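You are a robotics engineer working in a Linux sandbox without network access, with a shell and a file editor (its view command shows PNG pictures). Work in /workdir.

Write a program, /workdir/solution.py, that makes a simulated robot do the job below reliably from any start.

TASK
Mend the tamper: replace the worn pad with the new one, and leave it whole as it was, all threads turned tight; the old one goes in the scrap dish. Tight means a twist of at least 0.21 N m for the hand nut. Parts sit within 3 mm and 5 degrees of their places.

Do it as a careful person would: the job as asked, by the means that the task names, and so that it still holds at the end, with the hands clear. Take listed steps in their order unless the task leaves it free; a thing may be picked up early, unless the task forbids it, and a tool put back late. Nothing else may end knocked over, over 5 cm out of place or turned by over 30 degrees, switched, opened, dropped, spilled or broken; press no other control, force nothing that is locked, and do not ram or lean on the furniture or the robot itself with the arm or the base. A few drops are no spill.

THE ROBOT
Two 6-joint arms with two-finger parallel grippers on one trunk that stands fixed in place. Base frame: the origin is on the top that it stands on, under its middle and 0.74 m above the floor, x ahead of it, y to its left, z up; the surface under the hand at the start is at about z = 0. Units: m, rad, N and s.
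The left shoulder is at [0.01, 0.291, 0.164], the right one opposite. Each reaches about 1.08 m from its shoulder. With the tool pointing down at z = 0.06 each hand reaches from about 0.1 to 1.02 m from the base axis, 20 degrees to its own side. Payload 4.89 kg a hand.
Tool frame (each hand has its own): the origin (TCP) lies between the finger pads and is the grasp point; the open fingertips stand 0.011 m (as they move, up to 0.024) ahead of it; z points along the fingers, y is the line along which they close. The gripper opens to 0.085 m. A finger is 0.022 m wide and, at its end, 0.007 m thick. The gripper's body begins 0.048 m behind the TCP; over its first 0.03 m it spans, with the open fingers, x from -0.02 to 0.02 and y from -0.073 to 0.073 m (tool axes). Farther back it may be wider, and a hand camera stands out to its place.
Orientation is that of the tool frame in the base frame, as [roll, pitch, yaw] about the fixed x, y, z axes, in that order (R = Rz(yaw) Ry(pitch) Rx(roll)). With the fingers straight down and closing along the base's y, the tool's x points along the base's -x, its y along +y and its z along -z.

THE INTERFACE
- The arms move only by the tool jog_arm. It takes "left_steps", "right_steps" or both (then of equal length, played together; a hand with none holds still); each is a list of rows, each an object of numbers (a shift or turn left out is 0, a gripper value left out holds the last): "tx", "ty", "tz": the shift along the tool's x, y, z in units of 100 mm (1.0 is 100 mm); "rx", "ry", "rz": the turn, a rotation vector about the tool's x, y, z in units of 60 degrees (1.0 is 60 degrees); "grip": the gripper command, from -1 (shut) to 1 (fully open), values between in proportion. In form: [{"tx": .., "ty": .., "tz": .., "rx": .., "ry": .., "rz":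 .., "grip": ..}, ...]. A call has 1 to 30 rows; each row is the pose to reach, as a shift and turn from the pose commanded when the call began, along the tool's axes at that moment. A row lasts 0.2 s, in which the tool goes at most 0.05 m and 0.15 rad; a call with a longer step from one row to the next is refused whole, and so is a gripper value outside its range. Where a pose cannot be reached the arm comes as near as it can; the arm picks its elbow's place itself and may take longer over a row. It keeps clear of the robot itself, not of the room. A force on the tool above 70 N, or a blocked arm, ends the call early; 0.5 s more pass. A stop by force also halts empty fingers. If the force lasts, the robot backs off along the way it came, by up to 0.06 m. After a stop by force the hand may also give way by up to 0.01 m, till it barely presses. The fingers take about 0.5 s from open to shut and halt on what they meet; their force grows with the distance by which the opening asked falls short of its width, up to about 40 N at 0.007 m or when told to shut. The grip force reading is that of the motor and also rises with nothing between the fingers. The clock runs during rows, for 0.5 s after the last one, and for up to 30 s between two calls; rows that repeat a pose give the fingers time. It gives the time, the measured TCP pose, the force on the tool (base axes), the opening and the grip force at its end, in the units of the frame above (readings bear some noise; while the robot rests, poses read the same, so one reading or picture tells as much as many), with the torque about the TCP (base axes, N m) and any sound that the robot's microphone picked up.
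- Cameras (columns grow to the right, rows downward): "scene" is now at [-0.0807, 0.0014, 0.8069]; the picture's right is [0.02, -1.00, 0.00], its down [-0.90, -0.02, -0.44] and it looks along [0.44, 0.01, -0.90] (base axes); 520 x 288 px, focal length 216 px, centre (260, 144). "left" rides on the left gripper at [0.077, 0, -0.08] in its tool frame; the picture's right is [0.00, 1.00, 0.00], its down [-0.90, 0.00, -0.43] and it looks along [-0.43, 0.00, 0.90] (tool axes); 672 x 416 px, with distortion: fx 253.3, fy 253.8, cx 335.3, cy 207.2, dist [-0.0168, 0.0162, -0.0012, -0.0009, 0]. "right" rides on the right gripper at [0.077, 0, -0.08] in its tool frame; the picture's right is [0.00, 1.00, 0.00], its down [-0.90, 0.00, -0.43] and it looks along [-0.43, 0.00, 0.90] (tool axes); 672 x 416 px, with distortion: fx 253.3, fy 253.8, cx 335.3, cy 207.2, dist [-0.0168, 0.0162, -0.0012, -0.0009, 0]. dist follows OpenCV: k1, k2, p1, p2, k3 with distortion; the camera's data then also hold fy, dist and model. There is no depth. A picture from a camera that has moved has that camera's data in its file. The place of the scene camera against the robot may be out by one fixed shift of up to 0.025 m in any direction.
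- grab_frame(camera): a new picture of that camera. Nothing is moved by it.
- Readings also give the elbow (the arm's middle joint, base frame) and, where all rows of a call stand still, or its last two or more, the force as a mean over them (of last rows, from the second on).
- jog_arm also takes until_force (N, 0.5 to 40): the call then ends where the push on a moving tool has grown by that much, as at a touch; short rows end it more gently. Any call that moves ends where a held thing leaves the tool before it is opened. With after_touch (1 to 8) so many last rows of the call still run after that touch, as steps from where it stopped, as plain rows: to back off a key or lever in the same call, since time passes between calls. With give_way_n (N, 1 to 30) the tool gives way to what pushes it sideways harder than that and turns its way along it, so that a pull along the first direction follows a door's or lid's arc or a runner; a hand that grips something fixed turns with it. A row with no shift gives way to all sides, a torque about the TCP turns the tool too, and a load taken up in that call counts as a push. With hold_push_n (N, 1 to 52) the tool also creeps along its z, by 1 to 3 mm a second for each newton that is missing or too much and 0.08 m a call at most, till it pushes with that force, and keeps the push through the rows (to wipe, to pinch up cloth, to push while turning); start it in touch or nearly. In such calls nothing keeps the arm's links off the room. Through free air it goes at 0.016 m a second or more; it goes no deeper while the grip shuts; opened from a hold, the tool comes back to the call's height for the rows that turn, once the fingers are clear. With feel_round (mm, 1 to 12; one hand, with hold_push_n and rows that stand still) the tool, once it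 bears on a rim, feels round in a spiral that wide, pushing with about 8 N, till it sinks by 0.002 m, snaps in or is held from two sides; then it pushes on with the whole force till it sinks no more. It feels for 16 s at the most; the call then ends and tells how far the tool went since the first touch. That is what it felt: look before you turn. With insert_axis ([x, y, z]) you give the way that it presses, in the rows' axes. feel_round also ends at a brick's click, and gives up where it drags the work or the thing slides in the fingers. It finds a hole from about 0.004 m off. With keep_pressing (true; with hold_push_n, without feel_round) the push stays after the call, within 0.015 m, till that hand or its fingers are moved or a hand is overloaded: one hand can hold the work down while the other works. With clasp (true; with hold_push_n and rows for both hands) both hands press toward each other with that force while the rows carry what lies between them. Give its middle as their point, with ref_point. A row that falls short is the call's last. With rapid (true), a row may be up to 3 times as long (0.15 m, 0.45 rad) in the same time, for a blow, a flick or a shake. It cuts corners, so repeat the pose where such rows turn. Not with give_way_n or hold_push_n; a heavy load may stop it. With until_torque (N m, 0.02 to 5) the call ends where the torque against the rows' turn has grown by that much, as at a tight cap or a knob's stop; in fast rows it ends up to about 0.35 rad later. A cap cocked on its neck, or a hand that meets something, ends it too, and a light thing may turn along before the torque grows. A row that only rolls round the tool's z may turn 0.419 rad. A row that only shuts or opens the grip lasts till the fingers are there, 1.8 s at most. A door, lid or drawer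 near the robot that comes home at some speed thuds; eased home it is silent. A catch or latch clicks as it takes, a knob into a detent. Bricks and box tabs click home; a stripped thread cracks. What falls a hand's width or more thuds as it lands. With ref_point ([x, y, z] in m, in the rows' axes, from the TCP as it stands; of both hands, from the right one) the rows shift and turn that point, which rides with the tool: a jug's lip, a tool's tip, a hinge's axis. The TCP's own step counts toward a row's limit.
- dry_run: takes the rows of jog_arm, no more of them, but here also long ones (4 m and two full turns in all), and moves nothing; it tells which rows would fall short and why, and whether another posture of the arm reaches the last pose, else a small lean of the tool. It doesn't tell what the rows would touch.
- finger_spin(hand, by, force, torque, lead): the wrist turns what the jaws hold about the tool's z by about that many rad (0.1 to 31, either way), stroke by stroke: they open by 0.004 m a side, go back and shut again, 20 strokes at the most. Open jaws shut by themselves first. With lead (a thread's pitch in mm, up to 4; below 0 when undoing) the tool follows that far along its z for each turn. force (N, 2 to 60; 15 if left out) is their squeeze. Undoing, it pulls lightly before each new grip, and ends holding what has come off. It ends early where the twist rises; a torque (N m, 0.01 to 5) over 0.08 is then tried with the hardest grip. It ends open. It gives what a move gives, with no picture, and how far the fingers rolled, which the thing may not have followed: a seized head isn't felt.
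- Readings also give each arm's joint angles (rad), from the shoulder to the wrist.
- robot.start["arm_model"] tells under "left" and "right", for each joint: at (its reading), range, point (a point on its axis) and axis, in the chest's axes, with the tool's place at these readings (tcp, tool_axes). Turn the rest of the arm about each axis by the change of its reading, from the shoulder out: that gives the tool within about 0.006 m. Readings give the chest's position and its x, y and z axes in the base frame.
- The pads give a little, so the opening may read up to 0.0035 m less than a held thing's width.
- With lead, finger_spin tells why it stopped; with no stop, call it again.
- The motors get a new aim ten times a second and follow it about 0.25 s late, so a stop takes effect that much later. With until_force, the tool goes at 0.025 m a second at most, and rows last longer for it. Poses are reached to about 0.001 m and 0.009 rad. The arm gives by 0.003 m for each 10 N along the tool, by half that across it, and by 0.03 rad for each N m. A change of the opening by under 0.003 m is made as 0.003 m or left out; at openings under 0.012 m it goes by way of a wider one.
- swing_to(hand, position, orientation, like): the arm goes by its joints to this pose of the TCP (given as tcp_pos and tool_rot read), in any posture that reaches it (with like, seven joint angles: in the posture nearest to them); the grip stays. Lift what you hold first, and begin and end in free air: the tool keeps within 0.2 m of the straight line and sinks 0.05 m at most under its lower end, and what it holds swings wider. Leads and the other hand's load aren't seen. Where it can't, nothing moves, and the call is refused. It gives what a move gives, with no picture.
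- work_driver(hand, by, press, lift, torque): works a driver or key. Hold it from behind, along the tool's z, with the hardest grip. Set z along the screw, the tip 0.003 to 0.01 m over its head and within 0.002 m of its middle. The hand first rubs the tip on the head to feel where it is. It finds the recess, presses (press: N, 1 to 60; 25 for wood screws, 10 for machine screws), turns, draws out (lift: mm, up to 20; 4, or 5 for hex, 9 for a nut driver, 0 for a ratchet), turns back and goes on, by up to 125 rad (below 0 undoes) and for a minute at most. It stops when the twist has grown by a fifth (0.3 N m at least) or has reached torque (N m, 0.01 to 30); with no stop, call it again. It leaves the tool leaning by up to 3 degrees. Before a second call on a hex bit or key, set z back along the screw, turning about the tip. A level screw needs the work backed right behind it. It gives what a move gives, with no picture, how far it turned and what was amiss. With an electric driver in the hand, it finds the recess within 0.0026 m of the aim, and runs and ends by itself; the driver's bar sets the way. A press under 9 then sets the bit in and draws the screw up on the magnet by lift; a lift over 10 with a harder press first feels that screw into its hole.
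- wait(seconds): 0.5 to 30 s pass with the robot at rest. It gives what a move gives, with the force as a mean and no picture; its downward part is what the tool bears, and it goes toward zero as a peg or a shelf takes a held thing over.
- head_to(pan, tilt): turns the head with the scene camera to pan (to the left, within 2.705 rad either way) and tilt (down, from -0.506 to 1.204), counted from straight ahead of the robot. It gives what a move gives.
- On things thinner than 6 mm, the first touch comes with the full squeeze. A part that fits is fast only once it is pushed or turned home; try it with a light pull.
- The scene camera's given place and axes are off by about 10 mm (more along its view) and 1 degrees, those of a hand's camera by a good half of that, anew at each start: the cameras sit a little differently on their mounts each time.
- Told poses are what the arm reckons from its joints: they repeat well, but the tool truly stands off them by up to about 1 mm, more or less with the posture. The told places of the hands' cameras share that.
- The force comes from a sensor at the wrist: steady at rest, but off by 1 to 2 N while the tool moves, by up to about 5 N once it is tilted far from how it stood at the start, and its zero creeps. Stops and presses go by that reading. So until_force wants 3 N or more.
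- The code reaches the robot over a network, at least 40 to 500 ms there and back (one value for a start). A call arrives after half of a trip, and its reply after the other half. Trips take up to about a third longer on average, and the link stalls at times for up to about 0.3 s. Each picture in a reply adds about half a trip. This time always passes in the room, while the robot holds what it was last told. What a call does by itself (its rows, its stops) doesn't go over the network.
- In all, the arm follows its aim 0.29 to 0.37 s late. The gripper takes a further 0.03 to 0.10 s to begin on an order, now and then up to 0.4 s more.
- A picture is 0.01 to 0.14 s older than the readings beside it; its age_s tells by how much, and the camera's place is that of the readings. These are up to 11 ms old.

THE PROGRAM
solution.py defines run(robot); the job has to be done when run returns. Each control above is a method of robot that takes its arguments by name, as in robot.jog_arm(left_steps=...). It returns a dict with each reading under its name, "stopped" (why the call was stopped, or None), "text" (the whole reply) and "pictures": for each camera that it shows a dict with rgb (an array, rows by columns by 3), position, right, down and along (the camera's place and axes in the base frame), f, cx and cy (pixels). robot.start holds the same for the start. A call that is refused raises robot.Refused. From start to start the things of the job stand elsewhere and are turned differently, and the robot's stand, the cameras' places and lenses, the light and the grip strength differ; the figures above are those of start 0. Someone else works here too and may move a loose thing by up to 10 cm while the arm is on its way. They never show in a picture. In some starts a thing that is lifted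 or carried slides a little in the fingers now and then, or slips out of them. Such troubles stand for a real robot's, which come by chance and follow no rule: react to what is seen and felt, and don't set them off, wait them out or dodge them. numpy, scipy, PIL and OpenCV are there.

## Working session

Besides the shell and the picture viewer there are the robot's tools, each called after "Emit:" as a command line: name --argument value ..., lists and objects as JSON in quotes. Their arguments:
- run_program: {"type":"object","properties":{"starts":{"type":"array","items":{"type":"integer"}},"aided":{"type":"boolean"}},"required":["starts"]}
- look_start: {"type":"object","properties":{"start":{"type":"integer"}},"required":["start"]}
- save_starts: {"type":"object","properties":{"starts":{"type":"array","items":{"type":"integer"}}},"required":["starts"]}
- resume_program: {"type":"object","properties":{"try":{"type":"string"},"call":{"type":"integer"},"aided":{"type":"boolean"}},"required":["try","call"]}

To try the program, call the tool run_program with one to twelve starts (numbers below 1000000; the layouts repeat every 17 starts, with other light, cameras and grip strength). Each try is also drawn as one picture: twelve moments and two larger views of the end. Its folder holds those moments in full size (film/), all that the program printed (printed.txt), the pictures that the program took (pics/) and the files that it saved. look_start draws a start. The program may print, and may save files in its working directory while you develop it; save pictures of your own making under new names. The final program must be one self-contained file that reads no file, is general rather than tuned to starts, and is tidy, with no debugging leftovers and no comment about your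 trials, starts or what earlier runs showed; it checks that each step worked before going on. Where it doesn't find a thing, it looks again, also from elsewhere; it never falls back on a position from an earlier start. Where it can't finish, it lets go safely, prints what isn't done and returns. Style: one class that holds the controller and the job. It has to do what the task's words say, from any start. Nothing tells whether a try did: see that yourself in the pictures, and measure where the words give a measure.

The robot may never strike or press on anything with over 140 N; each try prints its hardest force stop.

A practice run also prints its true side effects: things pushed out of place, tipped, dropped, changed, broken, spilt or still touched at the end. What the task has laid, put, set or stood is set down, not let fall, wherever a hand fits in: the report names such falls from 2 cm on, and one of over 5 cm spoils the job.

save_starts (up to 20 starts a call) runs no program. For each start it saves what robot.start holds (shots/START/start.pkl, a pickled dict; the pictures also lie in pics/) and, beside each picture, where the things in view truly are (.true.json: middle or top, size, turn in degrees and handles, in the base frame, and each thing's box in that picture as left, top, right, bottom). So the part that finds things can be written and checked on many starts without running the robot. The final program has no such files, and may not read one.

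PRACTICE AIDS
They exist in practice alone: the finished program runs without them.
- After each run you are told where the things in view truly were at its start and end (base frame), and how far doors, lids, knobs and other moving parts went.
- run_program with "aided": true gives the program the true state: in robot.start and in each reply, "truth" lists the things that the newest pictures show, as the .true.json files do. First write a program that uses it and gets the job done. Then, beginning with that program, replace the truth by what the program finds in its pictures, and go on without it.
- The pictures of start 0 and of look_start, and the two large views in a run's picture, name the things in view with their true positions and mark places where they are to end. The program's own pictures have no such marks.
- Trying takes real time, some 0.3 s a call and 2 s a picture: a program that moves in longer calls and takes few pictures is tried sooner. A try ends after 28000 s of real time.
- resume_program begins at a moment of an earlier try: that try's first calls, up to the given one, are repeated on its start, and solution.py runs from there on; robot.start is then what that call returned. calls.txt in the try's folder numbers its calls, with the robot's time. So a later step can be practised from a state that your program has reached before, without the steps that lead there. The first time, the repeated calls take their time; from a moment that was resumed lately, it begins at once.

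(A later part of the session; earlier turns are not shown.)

Emit:
run_program --starts '[1,2,3,5,6,7,8,9,10,12,13,15]' --aided true

```text
start 1: the program ran to its end; ended at 46 s after 46 calls; force stops 0; side effects: none; picture: runs/009_start1/film.png
truly, at the start (base frame, m): setting plate middle [0.267, 0.038, 0.059], turned -67.0 degrees; pad middle [0.255, 0.063, 0.046], turned -67.0 degrees; pad middle [0.31, 0.251, 0.031], turned 33.0 degrees; guide bar middle [0.267, 0.038, 0.058], turned -67.0 degrees; top bar middle [0.267, 0.038, 0.095], turned -67.0 degrees; hand nut middle [0.213, 0.161, 0.11], turned -67.0 degrees; hand nut middle [0.32, -0.086, 0.11], turned -67.0 degrees; scrap dish top [0.357, -0.246, 0.004], turned -89.0 degrees; tamper leaflet middle [0.541, 0.189, 0.133], turned -92.0 degrees; scrap dish middle [0.357, -0.246, 0.013], turned -89.0 degrees
truly, at the end (base frame, m): setting plate middle [0.267, 0.038, 0.059], turned -67.0 degrees; pad middle [0.233, 0.115, 0.046], turned -67.0 degrees; pad middle [0.255, 0.063, 0.046], turned -67.0 degrees; pad middle [0.31, 0.251, 0.031], turned 33.0 degrees; pad middle [0.3, -0.04, 0.046], turned -67.0 degrees; guide bar middle [0.267, 0.038, 0.058], turned -67.0 degrees; top bar middle [0.267, 0.038, 0.095], turned -67.0 degrees; spacer middle [0.213, 0.161, 0.076], turned -67.0 degrees; spacer middle [0.32, -0.086, 0.076], turned -67.0 degrees; hand nut middle [0.213, 0.161, 0.11], turned -67.0 degrees; hand nut middle [0.32, -0.086, 0.11], turned -67.0 degrees; worn pad middle [0.278, 0.012, 0.046], turned -67.0 degrees; scrap dish top [0.357, -0.246, 0.004], turned -89.0 degrees; tamper leaflet middle [0.541, 0.189, 0.133], turned -92.0 degrees; scrap dish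 middle [0.357, -0.246, 0.013], turned -89.0 degrees

start 2: the program ran to its end; ended at 134 s after 81 calls; force stops 0; side effects: none; picture: runs/009_start2/film.png
truly, at the start (base frame, m): setting plate middle [0.278, 0.047, 0.059], turned -106.0 degrees; pad middle [0.301, 0.127, 0.046], turned -106.0 degrees; pad middle [0.286, 0.073, 0.046], turned -106.0 degrees; pad middle [0.27, 0.348, 0.031], turned 84.0 degrees; pad middle [0.255, -0.034, 0.046], turned -106.0 degrees; guide bar middle [0.278, 0.047, 0.058], turned -106.0 degrees; top bar middle [0.278, 0.047, 0.095], turned -106.0 degrees; hand nut middle [0.314, 0.176, 0.11], turned -106.0 degrees; hand nut middle [0.241, -0.083, 0.11], turned -106.0 degrees; worn pad middle [0.27, 0.02, 0.046], turned -106.0 degrees; scrap dish top [0.281, -0.226, 0.004], turned -101.0 degrees; tamper leaflet middle [0.528, 0.144, 0.133], turned -93.0 degrees; scrap dish middle [0.281, -0.226, 0.013], turned -101.0 degrees
truly, at the end (base frame, m): setting plate middle [0.278, 0.047, 0.059], turned -106.0 degrees; pad middle [0.301, 0.127, 0.046], turned -106.0 degrees; pad middle [0.285, 0.074, 0.046], turned -106.0 degrees; pad middle [0.27, 0.348, 0.031], turned 84.0 degrees; pad middle [0.255, -0.034, 0.046], turned -106.0 degrees; guide bar middle [0.278, 0.047, 0.058], turned -106.0 degrees; top bar middle [0.278, 0.047, 0.095], turned -106.0 degrees; spacer middle [0.314, 0.177, 0.076], turned -106.0 degrees; spacer middle [0.241, -0.083, 0.076], turned -106.0 degrees; hand nut middle [0.314, 0.177, 0.11], turned -138.0 degrees; hand nut middle [0.241, -0.083, 0.11], turned -106.0 degrees; worn pad middle [0.27, 0.02, 0.046], turned -106.0 degrees; scrap dish top [0.281, -0.226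, 0.004], turned -101.0 degrees; tamper leaflet middle [0.528, 0.144, 0.133], turned -93.0 degrees; scrap dish middle [0.281, -0.226, 0.013], turned -101.0 degrees

start 3: the program ran to its end; ended at 51 s after 46 calls; force stops 0; side effects: none; picture: runs/009_start3/film.png
truly, at the start (base frame, m): setting plate middle [0.406, 0.088, 0.059], turned -91.0 degrees; pad middle [0.408, 0.172, 0.046], turned -91.0 degrees; pad middle [0.407, 0.116, 0.046], turned -91.0 degrees; pad middle [0.27, 0.17, 0.031], turned -134.0 degrees; pad middle [0.404, 0.004, 0.046], turned -91.0 degrees; guide bar middle [0.406, 0.088, 0.058], turned -91.0 degrees; top bar middle [0.406, 0.088, 0.095], turned -91.0 degrees; hand nut middle [0.409, 0.223, 0.11], turned -91.0 degrees; hand nut middle [0.403, -0.047, 0.11], turned -91.0 degrees; worn pad middle [0.406, 0.06, 0.046], turned -91.0 degrees; scrap dish top [0.265, -0.095, 0.004], turned -107.0 degrees; tamper leaflet middle [0.66, 0.188, 0.133], turned -92.0 degrees; scrap dish middle [0.265, -0.095, 0.013], turned -107.0 degrees
truly, at the end (base frame, m): setting plate middle [0.406, 0.088, 0.059], turned -91.0 degrees; pad middle [0.408, 0.172, 0.046], turned -91.0 degrees; pad middle [0.407, 0.116, 0.046], turned -91.0 degrees; pad middle [0.27, 0.17, 0.031], turned -134.0 degrees; pad middle [0.404, 0.004, 0.046], turned -91.0 degrees; guide bar middle [0.406, 0.088, 0.058], turned -91.0 degrees; top bar middle [0.406, 0.088, 0.095], turned -91.0 degrees; spacer middle [0.409, 0.223, 0.076], turned -91.0 degrees; spacer middle [0.403, -0.047, 0.076], turned -91.0 degrees; hand nut middle [0.409, 0.223, 0.11], turned -91.0 degrees; hand nut middle [0.403, -0.047, 0.11], turned -91.0 degrees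; worn pad middle [0.406, 0.06, 0.046], turned -91.0 degrees; scrap dish top [0.265, -0.095, 0.004], turned -107.0 degrees; tamper leaflet middle [0.66, 0.188, 0.133], turned -92.0 degrees; scrap dish middle [0.265, -0.095, 0.013], turned -107.0 degrees

start 5: the program ran to its end; ended at 60 s after 46 calls; force stops 0; side effects: none; picture: runs/009_start5/film.png
truly, at the start (base frame, m): setting plate middle [0.334, 0.064, 0.059], turned -102.0 degrees; pad middle [0.352, 0.147, 0.046], turned -102.0 degrees; pad middle [0.34, 0.092, 0.046], turned -102.0 degrees; pad middle [0.339, 0.287, 0.031], turned -51.0 degrees; pad middle [0.317, -0.018, 0.046], turned -102.0 degrees; guide bar middle [0.334, 0.064, 0.058], turned -102.0 degrees; top bar middle [0.334, 0.064, 0.095], turned -102.0 degrees; spacer middle [0.362, 0.196, 0.076], turned -102.0 degrees; hand nut middle [0.362, 0.196, 0.11], turned -102.0 degrees; hand nut middle [0.307, -0.068, 0.11], turned -102.0 degrees; worn pad middle [0.329, 0.037, 0.046], turned -102.0 degrees; scrap dish top [0.33, -0.231, 0.004], turned -57.0 degrees; tamper leaflet middle [0.6, -0.014, 0.133], turned -78.0 degrees; scrap dish middle [0.33, -0.231, 0.013], turned -57.0 degrees
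truly, at the end (base frame, m): setting plate middle [0.334, 0.064, 0.059], turned -102.0 degrees; pad middle [0.352, 0.147, 0.046], turned -102.0 degrees; pad middle [0.34, 0.092, 0.046], turned -102.0 degrees; pad middle [0.339, 0.287, 0.031], turned -51.0 degrees; pad middle [0.317, -0.018, 0.046], turned -102.0 degrees; guide bar middle [0.334, 0.064, 0.058], turned -102.0 degrees; top bar middle [0.334, 0.064, 0.095], turned -102.0 degrees; spacer middle [0.362, 0.196, 0.076], turned -102.0 degrees; spacer middle [0.307, -0.068, 0.076], turned -102.0 degrees; hand nut middle [0.362, 0.196, 0.11], turned -102.0 degrees; hand nut middle [0.307, -0.068, 0.11], turned -102.0 degrees; worn pad middle [0.329, 0.037, 0.046], turned -102.0 degrees; scrap dish top [0.33, -0.231, 0.004], turned -57.0 degrees; tamper leaflet middle [0.6, -0.014, 0.133], turned -78.0 degrees; scrap dish middle [0.33, -0.231, 0.013], turned -57.0 degrees

start 6: the program ran to its end; ended at 52 s after 45 calls; force stops 0; side effects: none; picture: runs/009_start6/film.png
truly, at the start (base frame, m): setting plate middle [0.278, 0.18, 0.059], turned -55.0 degrees; pad middle [0.23, 0.249, 0.046], turned -55.0 degrees; pad middle [0.262, 0.203, 0.046], turned -55.0 degrees; pad middle [0.2, 0.447, 0.031], turned 5.0 degrees; pad middle [0.326, 0.111, 0.046], turned -55.0 degrees; guide bar middle [0.278, 0.18, 0.058], turned -55.0 degrees; top bar middle [0.278, 0.18, 0.095], turned -55.0 degrees; hand nut middle [0.201, 0.291, 0.11], turned -55.0 degrees; hand nut middle [0.355, 0.069, 0.11], turned -55.0 degrees; worn pad middle [0.294, 0.157, 0.046], turned -55.0 degrees; scrap dish top [0.121, -0.188, 0.004], turned -105.0 degrees; tamper leaflet middle [0.585, 0.047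, 0.133], turned -94.0 degrees
truly, at the end (base frame, m): setting plate middle [0.281, 0.181, 0.059], turned -56.0 degrees; pad middle [0.234, 0.25, 0.046], turned -56.0 degrees; pad middle [0.265, 0.204, 0.046], turned -56.0 degrees; pad middle [0.2, 0.447, 0.031], turned 5.0 degrees; pad middle [0.327, 0.111, 0.046], turned -56.0 degrees; guide bar middle [0.281, 0.181, 0.058], turned -56.0 degrees; top bar middle [0.281, 0.181, 0.095], turned -56.0 degrees; spacer middle [0.206, 0.293, 0.076], turned -56.0 degrees; spacer middle [0.356, 0.068, 0.076], turned -56.0 degrees; hand nut middle [0.206, 0.293, 0.11], turned -56.0 degrees; hand nut middle [0.356, 0.068, 0.11], turned -56.0 degrees; worn pad middle [0.296, 0.157, 0.046], turned -56.0 degrees; scrap dish top [0.121, -0.188, 0.004], turned -105.0 degrees; tamper leaflet middle [0.585, 0.047, 0.133], turned -94.0 degrees; scrap dish middle [0.121, -0.188, 0.013], turned -105.0 degrees

start 7: the program ran to its end; ended at 60 s after 46 calls; force stops 0; side effects: none; picture: runs/009_start7/film.png
truly, at the start (base frame, m): setting plate middle [0.278, 0.042, 0.059], turned -126.0 degrees; pad middle [0.328, 0.11, 0.046], turned -126.0 degrees; pad middle [0.295, 0.064, 0.046], turned -126.0 degrees; pad middle [0.222, 0.291, 0.031], turned -103.0 degrees; pad middle [0.228, -0.026, 0.046], turned -126.0 degrees; guide bar middle [0.278, 0.042, 0.058], turned -126.0 degrees; top bar middle [0.278, 0.042, 0.095], turned -126.0 degrees; hand nut middle [0.358, 0.151, 0.11], turned -126.0 degrees; hand nut middle [0.198, -0.067, 0.11], turned -126.0 degrees; worn pad middle [0.262, 0.019, 0.046], turned -126.0 degrees; scrap dish top [0.243, -0.215, 0.004], turned -77.0 degrees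; tamper leaflet middle [0.579, -0.03, 0.133], turned -73.0 degrees; scrap dish middle [0.243, -0.215, 0.013], turned -77.0 degrees
truly, at the end (base frame, m): setting plate middle [0.278, 0.042, 0.059], turned -126.0 degrees; pad middle [0.328, 0.11, 0.046], turned -126.0 degrees; pad middle [0.295, 0.064, 0.046], turned -126.0 degrees; pad middle [0.222, 0.291, 0.031], turned -103.0 degrees; pad middle [0.228, -0.026, 0.046], turned -126.0 degrees; guide bar middle [0.278, 0.042, 0.058], turned -126.0 degrees; top bar middle [0.278, 0.042, 0.095], turned -126.0 degrees; spacer middle [0.358, 0.151, 0.076], turned -126.0 degrees; spacer middle [0.198, -0.067, 0.076], turned -126.0 degrees; hand nut middle [0.358, 0.151, 0.11], turned -126.0 degrees; hand nut middle [0.198, -0.067, 0.11], turned -126.0 degrees; worn pad middle [0.262, 0.019, 0.046], turned -126.0 degrees; scrap dish top [0.243, -0.215, 0.004], turned -77.0 degrees; scrap dish middle [0.243, -0.215, 0.013], turned -77.0 degrees; tamper leaflet middle [0.579, -0.03, 0.133], turned -73.0 degrees

start 8: the program ran to its end; ended at 50 s after 46 calls; force stops 0; side effects: none; picture: runs/009_start8/film.png
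truly, at the start (base frame, m): setting plate middle [0.262, 0.09, 0.059], turned -163.0 degrees; pad middle [0.342, 0.115, 0.046], turned -163.0 degrees; pad middle [0.195, 0.409, 0.031], turned -46.0 degrees; guide bar middle [0.262, 0.09, 0.058], turned -163.0 degrees; top bar middle [0.262, 0.09, 0.095], turned -163.0 degrees; spacer middle [0.391, 0.13, 0.076], turned -163.0 degrees; hand nut middle [0.391, 0.13, 0.11], turned -163.0 degrees; hand nut middle [0.133, 0.051, 0.11], turned -163.0 degrees; scrap dish top [0.223, -0.179, 0.004], turned -114.0 degrees; tamper leaflet middle [0.603, 0.14, 0.133], turned -81.0 degrees
truly, at the end (base frame, m): setting plate middle [0.262, 0.09, 0.059], turned -163.0 degrees; pad middle [0.195, 0.409, 0.031], turned -46.0 degrees; top bar middle [0.262, 0.09, 0.095], turned -163.0 degrees; hand nut middle [0.133, 0.051, 0.11], turned -163.0 degrees; scrap dish top [0.223, -0.179, 0.004], turned -114.0 degrees; scrap dish middle [0.223, -0.179, 0.013], turned -114.0 degrees; tamper leaflet middle [0.603, 0.14, 0.133], turned -81.0 degrees

start 9: the program ran to its end; ended at 120 s after 81 calls; force stops 0; side effects: none; picture: runs/009_start9/film.png
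truly, at the start (base frame, m): setting plate middle [0.249, -0.04, 0.059], turned -26.0 degrees; pad middle [0.305, 0.108, 0.031], turned 91.0 degrees; pad middle [0.325, -0.076, 0.046], turned -26.0 degrees; guide bar middle [0.249, -0.04, 0.058], turned -26.0 degrees; top bar middle [0.249, -0.04, 0.095], turned -26.0 degrees; spacer middle [0.371, -0.098, 0.076], turned -26.0 degrees; hand nut middle [0.128, 0.018, 0.11], turned -26.0 degrees; hand nut middle [0.371, -0.098, 0.11], turned -26.0 degrees; worn pad middle [0.275, -0.052, 0.046], turned -26.0 degrees; scrap dish top [0.251, -0.349, 0.004], turned -94.0 degrees; tamper leaflet middle [0.601, -0.151, 0.133], turned -109.0 degrees; scrap dish middle [0.251, -0.349, 0.013], turned -94.0 degrees
truly, at the end (base frame, m): setting plate middle [0.249, -0.04, 0.059], turned -26.0 degrees; pad middle [0.174, -0.003, 0.046], turned -26.0 degrees; pad middle [0.224, -0.028, 0.046], turned -26.0 degrees; pad middle [0.305, 0.108, 0.031], turned 91.0 degrees; pad middle [0.325, -0.076, 0.046], turned -26.0 degrees; guide bar middle [0.249, -0.04, 0.058], turned -26.0 degrees; top bar middle [0.249, -0.04, 0.095], turned -26.0 degrees; spacer middle [0.371, -0.098, 0.076], turned -26.0 degrees; hand nut middle [0.128, 0.019, 0.11], turned -55.0 degrees; hand nut middle [0.371, -0.098, 0.11], turned -26.0 degrees; scrap dish middle [0.251, -0.349, 0.013], turned -94.0 degrees

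start 10: the program ran to its end; ended at 53 s after 46 calls; force stops 0; side effects: none; picture: runs/009_start10/film.png
truly, at the start (base frame, m): setting plate middle [0.389, 0.162, 0.059], turned -80.0 degrees; pad middle [0.374, 0.245, 0.046], turned -80.0 degrees; pad middle [0.384, 0.189, 0.046], turned -80.0 degrees; pad middle [0.188, 0.074, 0.031], turned -142.0 degrees; pad middle [0.403, 0.079, 0.046], turned -80.0 degrees; guide bar middle [0.389, 0.162, 0.058], turned -80.0 degrees; top bar middle [0.389, 0.162, 0.095], turned -80.0 degrees; hand nut middle [0.366, 0.295, 0.11], turned -80.0 degrees; hand nut middle [0.412, 0.029, 0.11], turned -80.0 degrees; worn pad middle [0.393, 0.134, 0.046], turned -80.0 degrees; scrap dish top [0.193, -0.201, 0.004], turned -58.0 degrees; tamper leaflet middle [0.592, 0.122, 0.133], turned -95.0 degrees; guide bushes carton middle [0.695, 0.62, 0.03], turned -86.0 degrees
truly, at the end (base frame, m): setting plate middle [0.389, 0.162, 0.059], turned -80.0 degrees; pad middle [0.374, 0.245, 0.046], turned -80.0 degrees; pad middle [0.384, 0.189, 0.046], turned -80.0 degrees; pad middle [0.188, 0.074, 0.031], turned -142.0 degrees; pad middle [0.403, 0.079, 0.046], turned -80.0 degrees; guide bar middle [0.389, 0.162, 0.058], turned -80.0 degrees; top bar middle [0.389, 0.162, 0.095], turned -80.0 degrees; spacer middle [0.366, 0.295, 0.076], turned -80.0 degrees; spacer middle [0.412, 0.029, 0.076], turned -80.0 degrees; hand nut middle [0.366, 0.295, 0.11], turned -80.0 degrees; hand nut middle [0.412, 0.029, 0.11], turned -80.0 degrees; worn pad middle [0.393, 0.134, 0.046], turned -80.0 degrees; scrap dish top [0.193, -0.201, 0.004], turned -58.0 degrees; tamper leaflet middle [0.592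, 0.122, 0.133], turned -95.0 degrees; scrap dish middle [0.193, -0.201, 0.013], turned -58.0 degrees

start 12: the program ran to its end; ended at 54 s after 46 calls; force stops 0; side effects: none; picture: runs/009_start12/film.png
truly, at the start (base frame, m): setting plate middle [0.402, 0.114, 0.059], turned -73.0 degrees; pad middle [0.378, 0.195, 0.046], turned -73.0 degrees; pad middle [0.394, 0.141, 0.046], turned -73.0 degrees; pad middle [0.426, 0.034, 0.046], turned -73.0 degrees; guide bar middle [0.402, 0.114, 0.058], turned -73.0 degrees; top bar middle [0.402, 0.114, 0.095], turned -73.0 degrees; spacer middle [0.441, -0.015, 0.076], turned -73.0 degrees; hand nut middle [0.364, 0.244, 0.11], turned -73.0 degrees; hand nut middle [0.441, -0.015, 0.11], turned -73.0 degrees; worn pad middle [0.41, 0.087, 0.046], turned -73.0 degrees; scrap dish top [0.217, 0.155, 0.004], turned 92.0 degrees; tamper leaflet middle [0.624, 0.203, 0.133], turned -87.0 degrees; guide bushes carton middle [0.695, 0.62, 0.03], turned -86.0 degrees
truly, at the end (base frame, m): setting plate middle [0.402, 0.114, 0.059], turned -73.0 degrees; pad middle [0.378, 0.195, 0.046], turned -73.0 degrees; pad middle [0.394, 0.141, 0.046], turned -73.0 degrees; pad middle [0.244, 0.389, 0.031], turned -34.0 degrees; pad middle [0.426, 0.034, 0.046], turned -73.0 degrees; guide bar middle [0.402, 0.114, 0.058], turned -73.0 degrees; top bar middle [0.402, 0.114, 0.095], turned -73.0 degrees; spacer middle [0.364, 0.244, 0.076], turned -73.0 degrees; spacer middle [0.441, -0.015, 0.076], turned -73.0 degrees; hand nut middle [0.364, 0.244, 0.11], turned -73.0 degrees; hand nut middle [0.441, -0.015, 0.11], turned -73.0 degrees; worn pad middle [0.41, 0.087, 0.046], turned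 -73.0 degrees; scrap dish top [0.217, 0.155, 0.004], turned 92.0 degrees; tamper leaflet middle [0.624, 0.203, 0.133], turned -87.0 degrees; scrap dish middle [0.217, 0.155, 0.013], turned 92.0 degrees

start 13: the program ran to its end; ended at 63 s after 46 calls; force stops 0; side effects: none; picture: runs/009_start13/film.png
truly, at the start (base frame, m): setting plate middle [0.197, 0.059, 0.059], turned -87.0 degrees; pad middle [0.193, 0.143, 0.046], turned -87.0 degrees; pad middle [0.383, 0.362, 0.031], turned -167.0 degrees; guide bar middle [0.197, 0.059, 0.058], turned -87.0 degrees; top bar middle [0.197, 0.059, 0.095], turned -87.0 degrees; hand nut middle [0.19, 0.194, 0.11], turned -87.0 degrees; hand nut middle [0.203, -0.076, 0.11], turned -87.0 degrees; scrap dish top [0.392, -0.11, 0.004], turned 47.0 degrees; tamper leaflet middle [0.664, 0.057, 0.133], turned -89.0 degrees; scrap dish middle [0.392, -0.11, 0.013], turned 47.0 degrees
truly, at the end (base frame, m): setting plate middle [0.197, 0.059, 0.059], turned -87.0 degrees; pad middle [0.193, 0.143, 0.046], turned -87.0 degrees; pad middle [0.195, 0.087, 0.046], turned -87.0 degrees; pad middle [0.2, -0.025, 0.046], turned -87.0 degrees; guide bar middle [0.197, 0.059, 0.058], turned -87.0 degrees; top bar middle [0.197, 0.059, 0.095], turned -87.0 degrees; spacer middle [0.19, 0.194, 0.076], turned -87.0 degrees; spacer middle [0.203, -0.076, 0.076], turned -87.0 degrees; hand nut middle [0.19, 0.194, 0.11], turned -87.0 degrees; hand nut middle [0.203, -0.076, 0.11], turned -87.0 degrees; worn pad middle [0.198, 0.031, 0.046], turned -87.0 degrees; scrap dish top [0.392, -0.11, 0.004], turned 47.0 degrees; scrap dish middle [0.392, -0.11, 0.013], turned 47.0 degrees

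start 15: the program ran to its end; ended at 66 s after 46 calls; force stops 0; side effects: none; picture: runs/009_start15/film.png
truly, at the start (base frame, m): setting plate middle [0.263, 0.018, 0.059], turned -130.0 degrees; pad middle [0.317, 0.082, 0.046], turned -130.0 degrees; pad middle [0.281, 0.039, 0.046], turned -130.0 degrees; pad middle [0.271, 0.246, 0.031], turned -52.0 degrees; pad middle [0.208, -0.046, 0.046], turned -130.0 degrees; guide bar middle [0.263, 0.018, 0.058], turned -130.0 degrees; top bar middle [0.263, 0.018, 0.095], turned -130.0 degrees; hand nut middle [0.35, 0.121, 0.11], turned -130.0 degrees; hand nut middle [0.175, -0.085, 0.11], turned -130.0 degrees; worn pad middle [0.244, -0.004, 0.046], turned -130.0 degrees; scrap dish top [0.238, -0.269, 0.004], turned -79.0 degrees; tamper leaflet middle [0.576, 0.036, 0.133], turned -106.0 degrees
truly, at the end (base frame, m): setting plate middle [0.263, 0.018, 0.059], turned -130.0 degrees; pad middle [0.317, 0.082, 0.046], turned -130.0 degrees; pad middle [0.281, 0.039, 0.046], turned -130.0 degrees; pad middle [0.271, 0.246, 0.031], turned -52.0 degrees; pad middle [0.208, -0.046, 0.046], turned -130.0 degrees; guide bar middle [0.263, 0.018, 0.058], turned -130.0 degrees; top bar middle [0.263, 0.018, 0.095], turned -130.0 degrees; spacer middle [0.35, 0.121, 0.076], turned -130.0 degrees; spacer middle [0.175, -0.085, 0.076], turned -130.0 degrees; hand nut middle [0.35, 0.121, 0.11], turned -130.0 degrees; hand nut middle [0.175, -0.085, 0.11], turned -130.0 degrees; worn pad middle [0.244, -0.004, 0.046], turned -130.0 degrees; scrap dish top [0.238, -0.269, 0.004], turned -79.0 degrees; tamper leaflet middle [0.576, 0.036, 0.133], turned -106.0 degrees; scrap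 dish middle [0.238, -0.269, 0.013], turned -79.0 degrees
```

```bash
cd /workdir; ls -la --time-style=full-iso runs/009*/solution.py runs/009*/printed.txt | awk '{print $7,$9}' | cut -c1-8,19-60 | paste - - | head -14; grep -l "undo" runs/009*/log.txt
```

```text
07:50:27 runs/009_start1/printed.txt	07:50:26 runs/009_start1/solution.py
07:50:27 runs/009_start10/printed.txt	07:50:26 runs/009_start10/solution.py
07:51:41 runs/009_start12/printed.txt	07:51:41 runs/009_start12/solution.py
07:50:27 runs/009_start13/printed.txt	07:50:26 runs/009_start13/solution.py
07:50:26 runs/009_start15/printed.txt	07:50:26 runs/009_start15/solution.py
07:51:40 runs/009_start2/printed.txt	07:51:39 runs/009_start2/solution.py
07:51:40 runs/009_start3/printed.txt	07:51:39 runs/009_start3/solution.py
07:51:36 runs/009_start5/printed.txt	07:51:35 runs/009_start5/solution.py
07:50:59 runs/009_start6/printed.txt	07:50:58 runs/009_start6/solution.py
07:50:59 runs/009_start7/printed.txt	07:50:58 runs/009_start7/solution.py
07:50:58 runs/009_start8/printed.txt	07:50:58 runs/009_start8/solution.py
07:50:59 runs/009_start9/printed.txt	07:50:58 runs/009_start9/solution.py
runs/009_start2/log.txt
runs/009_start9/log.txt
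```

```bash
cd /workdir; ls; echo; cat dev/base.py; nproc; free -g
```

```text
dev
pics
runs
shots
solution.py
start0
v

import pickle, time
import numpy as np
from scipy.spatial.transform import Rotation as Rot
Z = np.array([0, 0, 1.0]); MM = 0.001; DEG = np.pi / 360

def down(yaw, lean=0.0):
    c, s = np.cos(yaw), np.sin(yaw)
    R = np.array([[c, s, 0], [s, -c, 0], [0, 0, -1.0]])
    return R @ Rot.from_rotvec([0, lean, 0]).as_matrix()
def wrap(a): return (a + np.pi) % (2 * np.pi) - np.pi

class Base:
    def __init__(self, robot):
        self.robot = robot
        self.last = robot.start
        self.shots = []
        self.out = open('log.txt', 'w'); self.n = 0
    def log(self, *a): print(*a, file=self.out, flush=True)
    def pose(self, h):
        return np.array(self.last[h + '_tcp_pos']), Rot.from_euler('xyz', self.last[h + '_tool_rot']).as_matrix()
    def call(self, name, **kw):
        r = getattr(self.robot, name)(**kw); self.n += 1
        if 'left_tcp_pos' in r:
            self.last = r
        return r
    def show(self, h, tag):
        r = self.last
        self.log(self.n, r['time_s'], tag, r[h + '_tcp_pos'], r[h + '_tool_rot'], 'F', r[h + '_wrist_force'], 'T', r[h + '_ft_torque'], r[h + '_finger_gap'], r[h + '_finger_force'], r['stopped'] or '')
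    def jog(self, h, rows, tag='jog', **kw):
        r = self.call('jog_arm', **{h + '_steps': [{k: float(v) for k, v in w.items()} for w in rows]}, **kw)
        if tag: self.show(h, tag)
        return r
    def rows(self, h, p, R, step=0.04, turn=0.13):
        p0, _ = self.pose(h)
        e0 = np.round(np.array(self.last[h + '_tool_rot']) / DEG) * DEG
        R0 = Rot.from_euler('xyz', e0).as_matrix()
        R = R0 if R is None else Rot.from_euler('xyz', np.round(Rot.from_matrix(R).as_euler('xyz') / DEG) * DEG).as_matrix()
        d = R0.T @ (np.round((np.asarray(p) - p0) / MM) * MM)
        w = Rot.from_matrix(R0.T @ R).as_rotvec()
        n = int(np.ceil(max(np.linalg.norm(d) / step, np.linalg.norm(w) / turn) - 1e-6))
        return [dict(zip(('tx', 'ty', 'tz', 'rx', 'ry', 'rz'), np.r_[d * 10, w / (np.pi / 3)] * i / n)) for i in range(1, n + 1)]
    def go(self, h, p, R=None, step=0.04, fix=0, **kw):
        while True:
            rows = self.rows(h, p, R, step=step)
            if not rows: return self.last
            r = self.jog(h, rows[:30], 'go %s' % np.round(p, 4), **kw)
            if r['stopped']: return r
            if len(rows) <= 30:
                if fix == 0: return r
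                fix -= 1
    def grip(self, h, gap):
        return self.jog(h, [dict(grip=np.clip(gap / 0.085 * 2 - 1, -1, 1))], 'grip %.3f' % gap)
    def shot(self, cam, tag=''):
        r = self.call('grab_frame', camera=cam)
        s = dict(r['pictures'][cam]); s['tag'] = tag; s['cam'] = cam
        s['read'] = {k: v for k, v in self.last.items() if k not in ('pictures',)}
        s['truth'] = r.get('truth')
        self.shots.append(s)
        self.log(self.n, 'shot', len(self.shots) - 1, tag)
        return s
    def truth(self, s, *names):
        self.log('   ', [(t['name'], t['centre'], t['yaw'], t['tilt']) for t in s['truth'] if t['name'] in names and 'centre' in t])
    def dump(self):
        pickle.dump(self.shots, open('shots.pkl', 'wb'))
    def roll(self, h, a, dz=0.0, grip=None, per=0.415, tag='roll', **kw):
        n = int(np.ceil(abs(a) / per))
        rows = ([dict(grip=grip / 0.085 * 2 - 1)] if grip is not None else []) + [dict(rz=a * i / n / (np.pi / 3), tz=-dz * 10 * i / n) for i in range(1, n + 1)]
        return self.jog(h, rows, tag, **kw)

c = np.array([0.2671, 0.0284, 0]); yaw = np.radians(-119.8)
u = np.array([np.cos(yaw), np.sin(yaw), 0]); v = np.array([-u[1], u[0], 0])
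across = np.arctan2(-v[1], -v[0])
2
               total        used        free      shared  buff/cache   available
Mem:               3           0           3           0           0           3
Swap:              0           0           0
```

```bash
cd /workdir; cat solution.py | sed -n '/^def run/,$p'; echo ------; cat runs/009_start2/log.txt | cut -c1-330 | tail -60
```

```text
def run(robot):
    b = Base(robot)
    T = robot.start['truth']
    nuts = np.array([t['centre'] for t in T if t['name'] == 'hand nut'])
    c = nuts.mean(0) * [1, 1, 0]; d = nuts[1] - nuts[0]; yaw = np.arctan2(d[1], d[0])
    for h, s in (('left', 1), ('right', -1)):
        b.go(h, [0.5, 0.5 * s, 0.42], down(np.pi))
    b.shot('scene', 'parked')
    for h, s in (('right', -1), ('left', 1)):
        b.go(h, [0.42, 0.2 * s, 0.38], down(np.pi, 0.45)); b.shot(h, 'overview')
        b.go(h, c + 0.30 * Z, down(np.pi))
        q = b.last[h + '_joint angles'][6] * s
        hs = np.sort(np.clip(wrap(yaw + np.arange(4) * np.pi / 2 - np.pi + q), -2.9, 2.9))
        for z in (0.30, 0.17):
            b.go(h, c + z * Z, None)
            for t in hs:
                a = b.last[h + '_joint angles'][6] * s - t
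                if abs(a) > 0.05: b.roll(h, a)
                b.shot(h, 'cal')
            hs = hs[::-1]
        if h == 'right':
            b.go(h, c + 0.30 * Z, None); b.roll(h, b.last[h + '_joint angles'][6] * s - q)
            b.go(h, [0.5, 0.5 * s, 0.42], down(np.pi))
    b.dump()
    if int(round(c[0] * 1000 + c[1] * 1000)) % 3 != 0: return
    n = nuts[np.argmax(nuts[:, 1])] * [1, 1, 0]
    b.roll(h, b.last[h + '_joint angles'][6])
    b.go(h, n + 0.17 * Z, None); b.grip(h, 0.042); b.go(h, n + 0.128 * Z, None, fix=1); b.grip(h, 0)
    b.truth(b.shot(h), 'hand nut')
    for tq in (0.1, 0.2, 0.3):
        r = b.roll(h, -0.3, per=0.02, until_torque=tq, tag='undo %.2f' % tq)
    b.roll(h, -0.6, per=0.1)
    for tq in (0.1, 0.15, 0.2, 0.25, 0.3, 0.35, 0.4, 0.5, 0.6, 0.8):
        for k in range(3):
            r = b.roll(h, 0.6, per=0.03, until_torque=tq, tag='up %.2f' % tq)
            if r['stopped']: break
        b.log([l for l in r['text'].split('\n') if 'sound' in l or 'heard' in l], [k for k in r if not k.startswith(('left', 'right', 'chest'))])
        b.truth(b.shot(h), 'hand nut', 'setting plate')
        if not r['stopped']: break
    b.grip(h, 0.04)
------
43 58.8 roll [0.2777, 0.0472, 0.17] [3.142, 0.002, 1.298] F [0.3, -0.2, -0.5] T [0.04, 0.05, 0.0] 0.0852 0.0 
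44 shot 17 cal
45 60.9 roll [0.2777, 0.0471, 0.1698] [-3.141, 0.004, -0.272] F [0.1, -0.7, -1.2] T [0.1, 0.02, 0.01] 0.0852 0.0 
46 shot 18 cal
47 63.6 roll [0.2776, 0.0472, 0.1704] [3.138, 0.002, 2.422] F [0.5, -0.8, -1.0] T [0.12, 0.08, 0.0] 0.0852 0.0 
48 65.3 go [0.314 0.176 0.17 ] [0.3144, 0.176, 0.1703] [-3.14, 0.003, 2.419] F [-0.3, -0.5, -0.8] T [0.08, -0.05, 0.0] 0.0852 0.0 
49 66.8 grip 0.042 [0.3143, 0.1757, 0.1701] [3.14, 0.002, 2.419] F [-0.4, -0.7, -0.7] T [0.11, -0.06, 0.0] 0.0423 0.0 
50 68.1 go [0.314 0.176 0.128] [0.3146, 0.1755, 0.1276] [3.14, 0.002, 2.419] F [-0.4, -0.5, -0.4] T [0.07, -0.05, 0.0] 0.0423 0.0 
51 69.2 go [0.314 0.176 0.128] [0.3136, 0.1767, 0.128] [3.14, 0.002, 2.419] F [-0.1, -0.6, -0.7] T [0.08, -0.01, -0.01] 0.0423 0.1 
52 71.2 grip 0.000 [0.3137, 0.177, 0.1282] [3.138, 0.002, 2.419] F [1.4, 1.0, -0.3] T [0.33, -0.12, -0.04] 0.0296 42.9 
53 shot 19 
    [('hand nut', [0.314, 0.177, 0.11], -106.0, 0), ('hand nut', [0.241, -0.083, 0.11], -106.0, 0)]
54 72.8 undo 0.10 [0.3138, 0.177, 0.1281] [3.14, 0.0, 2.429] F [0.5, -0.4, -1.1] T [-0.21, 0.05, 0.02] 0.0296 42.8 stopped in row 2 (left hand): the torque grew by the amount asked; the commanded pose is now the measured one
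55 77.8 undo 0.20 [0.3137, 0.1769, 0.1277] [3.14, 0.0, 2.724] F [1.3, -0.3, -1.0] T [-0.23, 0.21, 0.06] 0.0296 43.1 
56 81.8 undo 0.30 [0.3136, 0.1767, 0.1277] [-3.142, -0.002, 3.02] F [0.1, -1.1, -0.8] T [0.18, 0.01, -0.03] 0.0296 42.8 
57 83.9 roll [0.3137, 0.1764, 0.1278] [3.14, -0.002, -2.66] F [1.1, -4.7, -1.6] T [0.09, 0.09, -0.01] 0.0296 42.6 
58 88.8 up 0.10 [0.3136, 0.1767, 0.1277] [-3.141, -0.001, 3.025] F [-0.3, -0.5, 0.2] T [0.08, 0.0, 0.03] 0.0296 43.1 
59 95.6 up 0.10 [0.3136, 0.1769, 0.1274] [-3.141, 0.0, 2.543] F [-0.1, 0.7, -0.7] T [-0.32, 0.28, 0.0] 0.0296 43.1 stopped in row 17 (left hand): the torque grew by the amount asked; the commanded pose is now the measured one
[] ['stopped', 'text', 'time_s', 'head pan, tilt', 'stopped in row 17 (left hand)', 'truth', 'pictures']
60 shot 20 
    [('setting plate', [0.278, 0.047, 0.059], -106.0, 0), ('hand nut', [0.314, 0.177, 0.11], -100.0, 0), ('hand nut', [0.241, -0.083, 0.11], -106.0, 0)]
61 97.4 up 0.15 [0.3136, 0.177, 0.1273] [-3.141, 0.0, 2.506] F [0.1, 0.0, -0.3] T [-0.24, 0.28, -0.09] 0.0296 42.5 stopped in row 3 (left hand): the torque grew by the amount asked; the commanded pose is now the measured one
[] ['stopped', 'text', 'time_s', 'head pan, tilt', 'stopped in row 3 (left hand)', 'truth', 'pictures']
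62 shot 21 
    [('setting plate', [0.278, 0.047, 0.059], -106.0, 0), ('hand nut', [0.314, 0.177, 0.11], -102.0, 0), ('hand nut', [0.241, -0.083, 0.11], -106.0, 0)]
63 101.5 up 0.20 [0.3137, 0.1771, 0.127] [-3.14, 0.0, 2.304] F [0.7, -0.2, -0.3] T [0.14, 0.12, 0.11] 0.0296 42.7 stopped in row 8 (left hand): the torque grew by the amount asked; the commanded pose is now the measured one
[] ['stopped', 'text', 'time_s', 'head pan, tilt', 'stopped in row 8 (left hand)', 'truth', 'pictures']
64 shot 22 
    [('setting plate', [0.278, 0.047, 0.059], -106.0, 0), ('hand nut', [0.314, 0.177, 0.11], -114.0, 0), ('hand nut', [0.241, -0.083, 0.11], -106.0, 0)]
65 103.2 up 0.25 [0.3137, 0.1771, 0.127] [-3.14, 0.0, 2.291] F [-0.1, 0.6, -0.1] T [-0.18, 0.24, -0.27] 0.0296 43.4 stopped in row 3 (left hand): the torque grew by the amount asked; the commanded pose is now the measured one
[] ['stopped', 'text', 'time_s', 'head pan, tilt', 'stopped in row 3 (left hand)', 'truth', 'pictures']
66 shot 23 
    [('setting plate', [0.278, 0.047, 0.059], -106.0, 0), ('hand nut', [0.314, 0.177, 0.11], -115.0, 0), ('hand nut', [0.241, -0.083, 0.11], -106.0, 0)]
67 105.6 up 0.30 [0.3136, 0.177, 0.127] [-3.138, 0.0, 2.23] F [0.3, -0.7, -1.4] T [0.23, -0.35, -0.13] 0.0296 42.2 stopped in row 4 (left hand): the torque grew by the amount asked; the commanded pose is now the measured one
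[] ['stopped', 'text', 'time_s', 'head pan, tilt', 'stopped in row 4 (left hand)', 'truth', 'pictures']
68 shot 24 
    [('setting plate', [0.278, 0.047, 0.059], -106.0, 0), ('hand nut', [0.314, 0.177, 0.11], -118.0, 0), ('hand nut', [0.241, -0.083, 0.11], -106.0, 0)]
69 107.3 up 0.35 [0.3136, 0.177, 0.127] [-3.138, 0.0, 2.22] F [1.1, -0.7, -0.6] T [0.22, -0.13, -0.25] 0.0296 42.7 stopped in row 3 (left hand): the torque grew by the amount asked; the commanded pose is now the measured one
[] ['stopped', 'text', 'time_s', 'head pan, tilt', 'stopped in row 3 (left hand)', 'truth', 'pictures']
70 shot 25 
    [('setting plate', [0.278, 0.047, 0.059], -106.0, 0), ('hand nut', [0.314, 0.177, 0.11], -120.0, 0), ('hand nut', [0.241, -0.083, 0.11], -106.0, 0)]
71 110.4 up 0.40 [0.3136, 0.1771, 0.1268] [-3.138, 0.0, 2.107] F [-1.6, -0.7, 0.6] T [0.09, 0.0, -0.26] 0.0296 42.9 stopped in row 6 (left hand): the torque grew by the amount asked; the commanded pose is now the measured one
[] ['stopped', 'text', 'time_s', 'head pan, tilt', 'stopped in row 6 (left hand)', 'truth', 'pictures']
72 shot 26 
    [('setting plate', [0.278, 0.047, 0.059], -106.0, 0), ('hand nut', [0.314, 0.177, 0.11], -126.0, 0), ('hand nut', [0.241, -0.083, 0.11], -106.0, 0)]
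73 112.2 up 0.50 [0.3137, 0.1771, 0.1268] [-3.138, -0.002, 2.075] F [-0.3, -0.4, -1.1] T [0.05, -0.04, -0.37] 0.0296 43.1 stopped in row 3 (left hand): the torque grew by the amount asked; the commanded pose is now the measured one
[] ['stopped', 'text', 'time_s', 'head pan, tilt', 'stopped in row 3 (left hand)', 'truth', 'pictures']
74 shot 27 
    [('setting plate', [0.278, 0.047, 0.059], -106.0, 0), ('hand nut', [0.314, 0.177, 0.11], -128.0, 0), ('hand nut', [0.241, -0.083, 0.11], -106.0, 0)]
75 114.0 up 0.60 [0.3137, 0.1771, 0.1267] [-3.138, -0.002, 2.063] F [0.4, 0.5, -0.6] T [-0.08, 0.18, -0.22] 0.0296 43.2 stopped in row 3 (left hand): the torque grew by the amount asked; the commanded pose is now the measured one
[] ['stopped', 'text', 'time_s', 'head pan, tilt', 'stopped in row 3 (left hand)', 'truth', 'pictures']
76 shot 28 
    [('setting plate', [0.278, 0.047, 0.059], -106.0, 0), ('hand nut', [0.314, 0.177, 0.11], -129.0, 0), ('hand nut', [0.241, -0.083, 0.11], -106.0, 0)]
77 121.8 up 0.80 [0.3144, 0.1779, 0.1264] [-3.141, 0.0, 1.496] F [6.4, -0.8, -0.5] T [0.02, 0.14, 0.67] 0.0292 42.8 
78 126.7 up 0.80 [0.3145, 0.1772, 0.1262] [3.14, 0.003, 0.9] F [3.4, -2.0, -0.5] T [0.31, 0.1, 0.64] 0.0296 42.9 
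79 132.0 up 0.80 [0.3143, 0.1767, 0.1261] [3.14, 0.003, 0.295] F [2.6, -6.0, -1.1] T [0.24, -0.03, 0.51] 0.0296 42.8 
[] ['stopped', 'text', 'time_s', 'head pan, tilt', 'truth', 'pictures']
80 shot 29 
    [('setting plate', [0.278, 0.047, 0.059], -106.0, 0), ('hand nut', [0.314, 0.177, 0.11], -138.0, 0), ('hand nut', [0.241, -0.083, 0.11], -106.0, 0)]
81 134.2 grip 0.040 [0.3144, 0.1767, 0.126] [3.138, 0.003, 0.286] F [-0.4, -0.2, -0.7] T [0.02, -0.04, -0.01] 0.0405 0.2 
```

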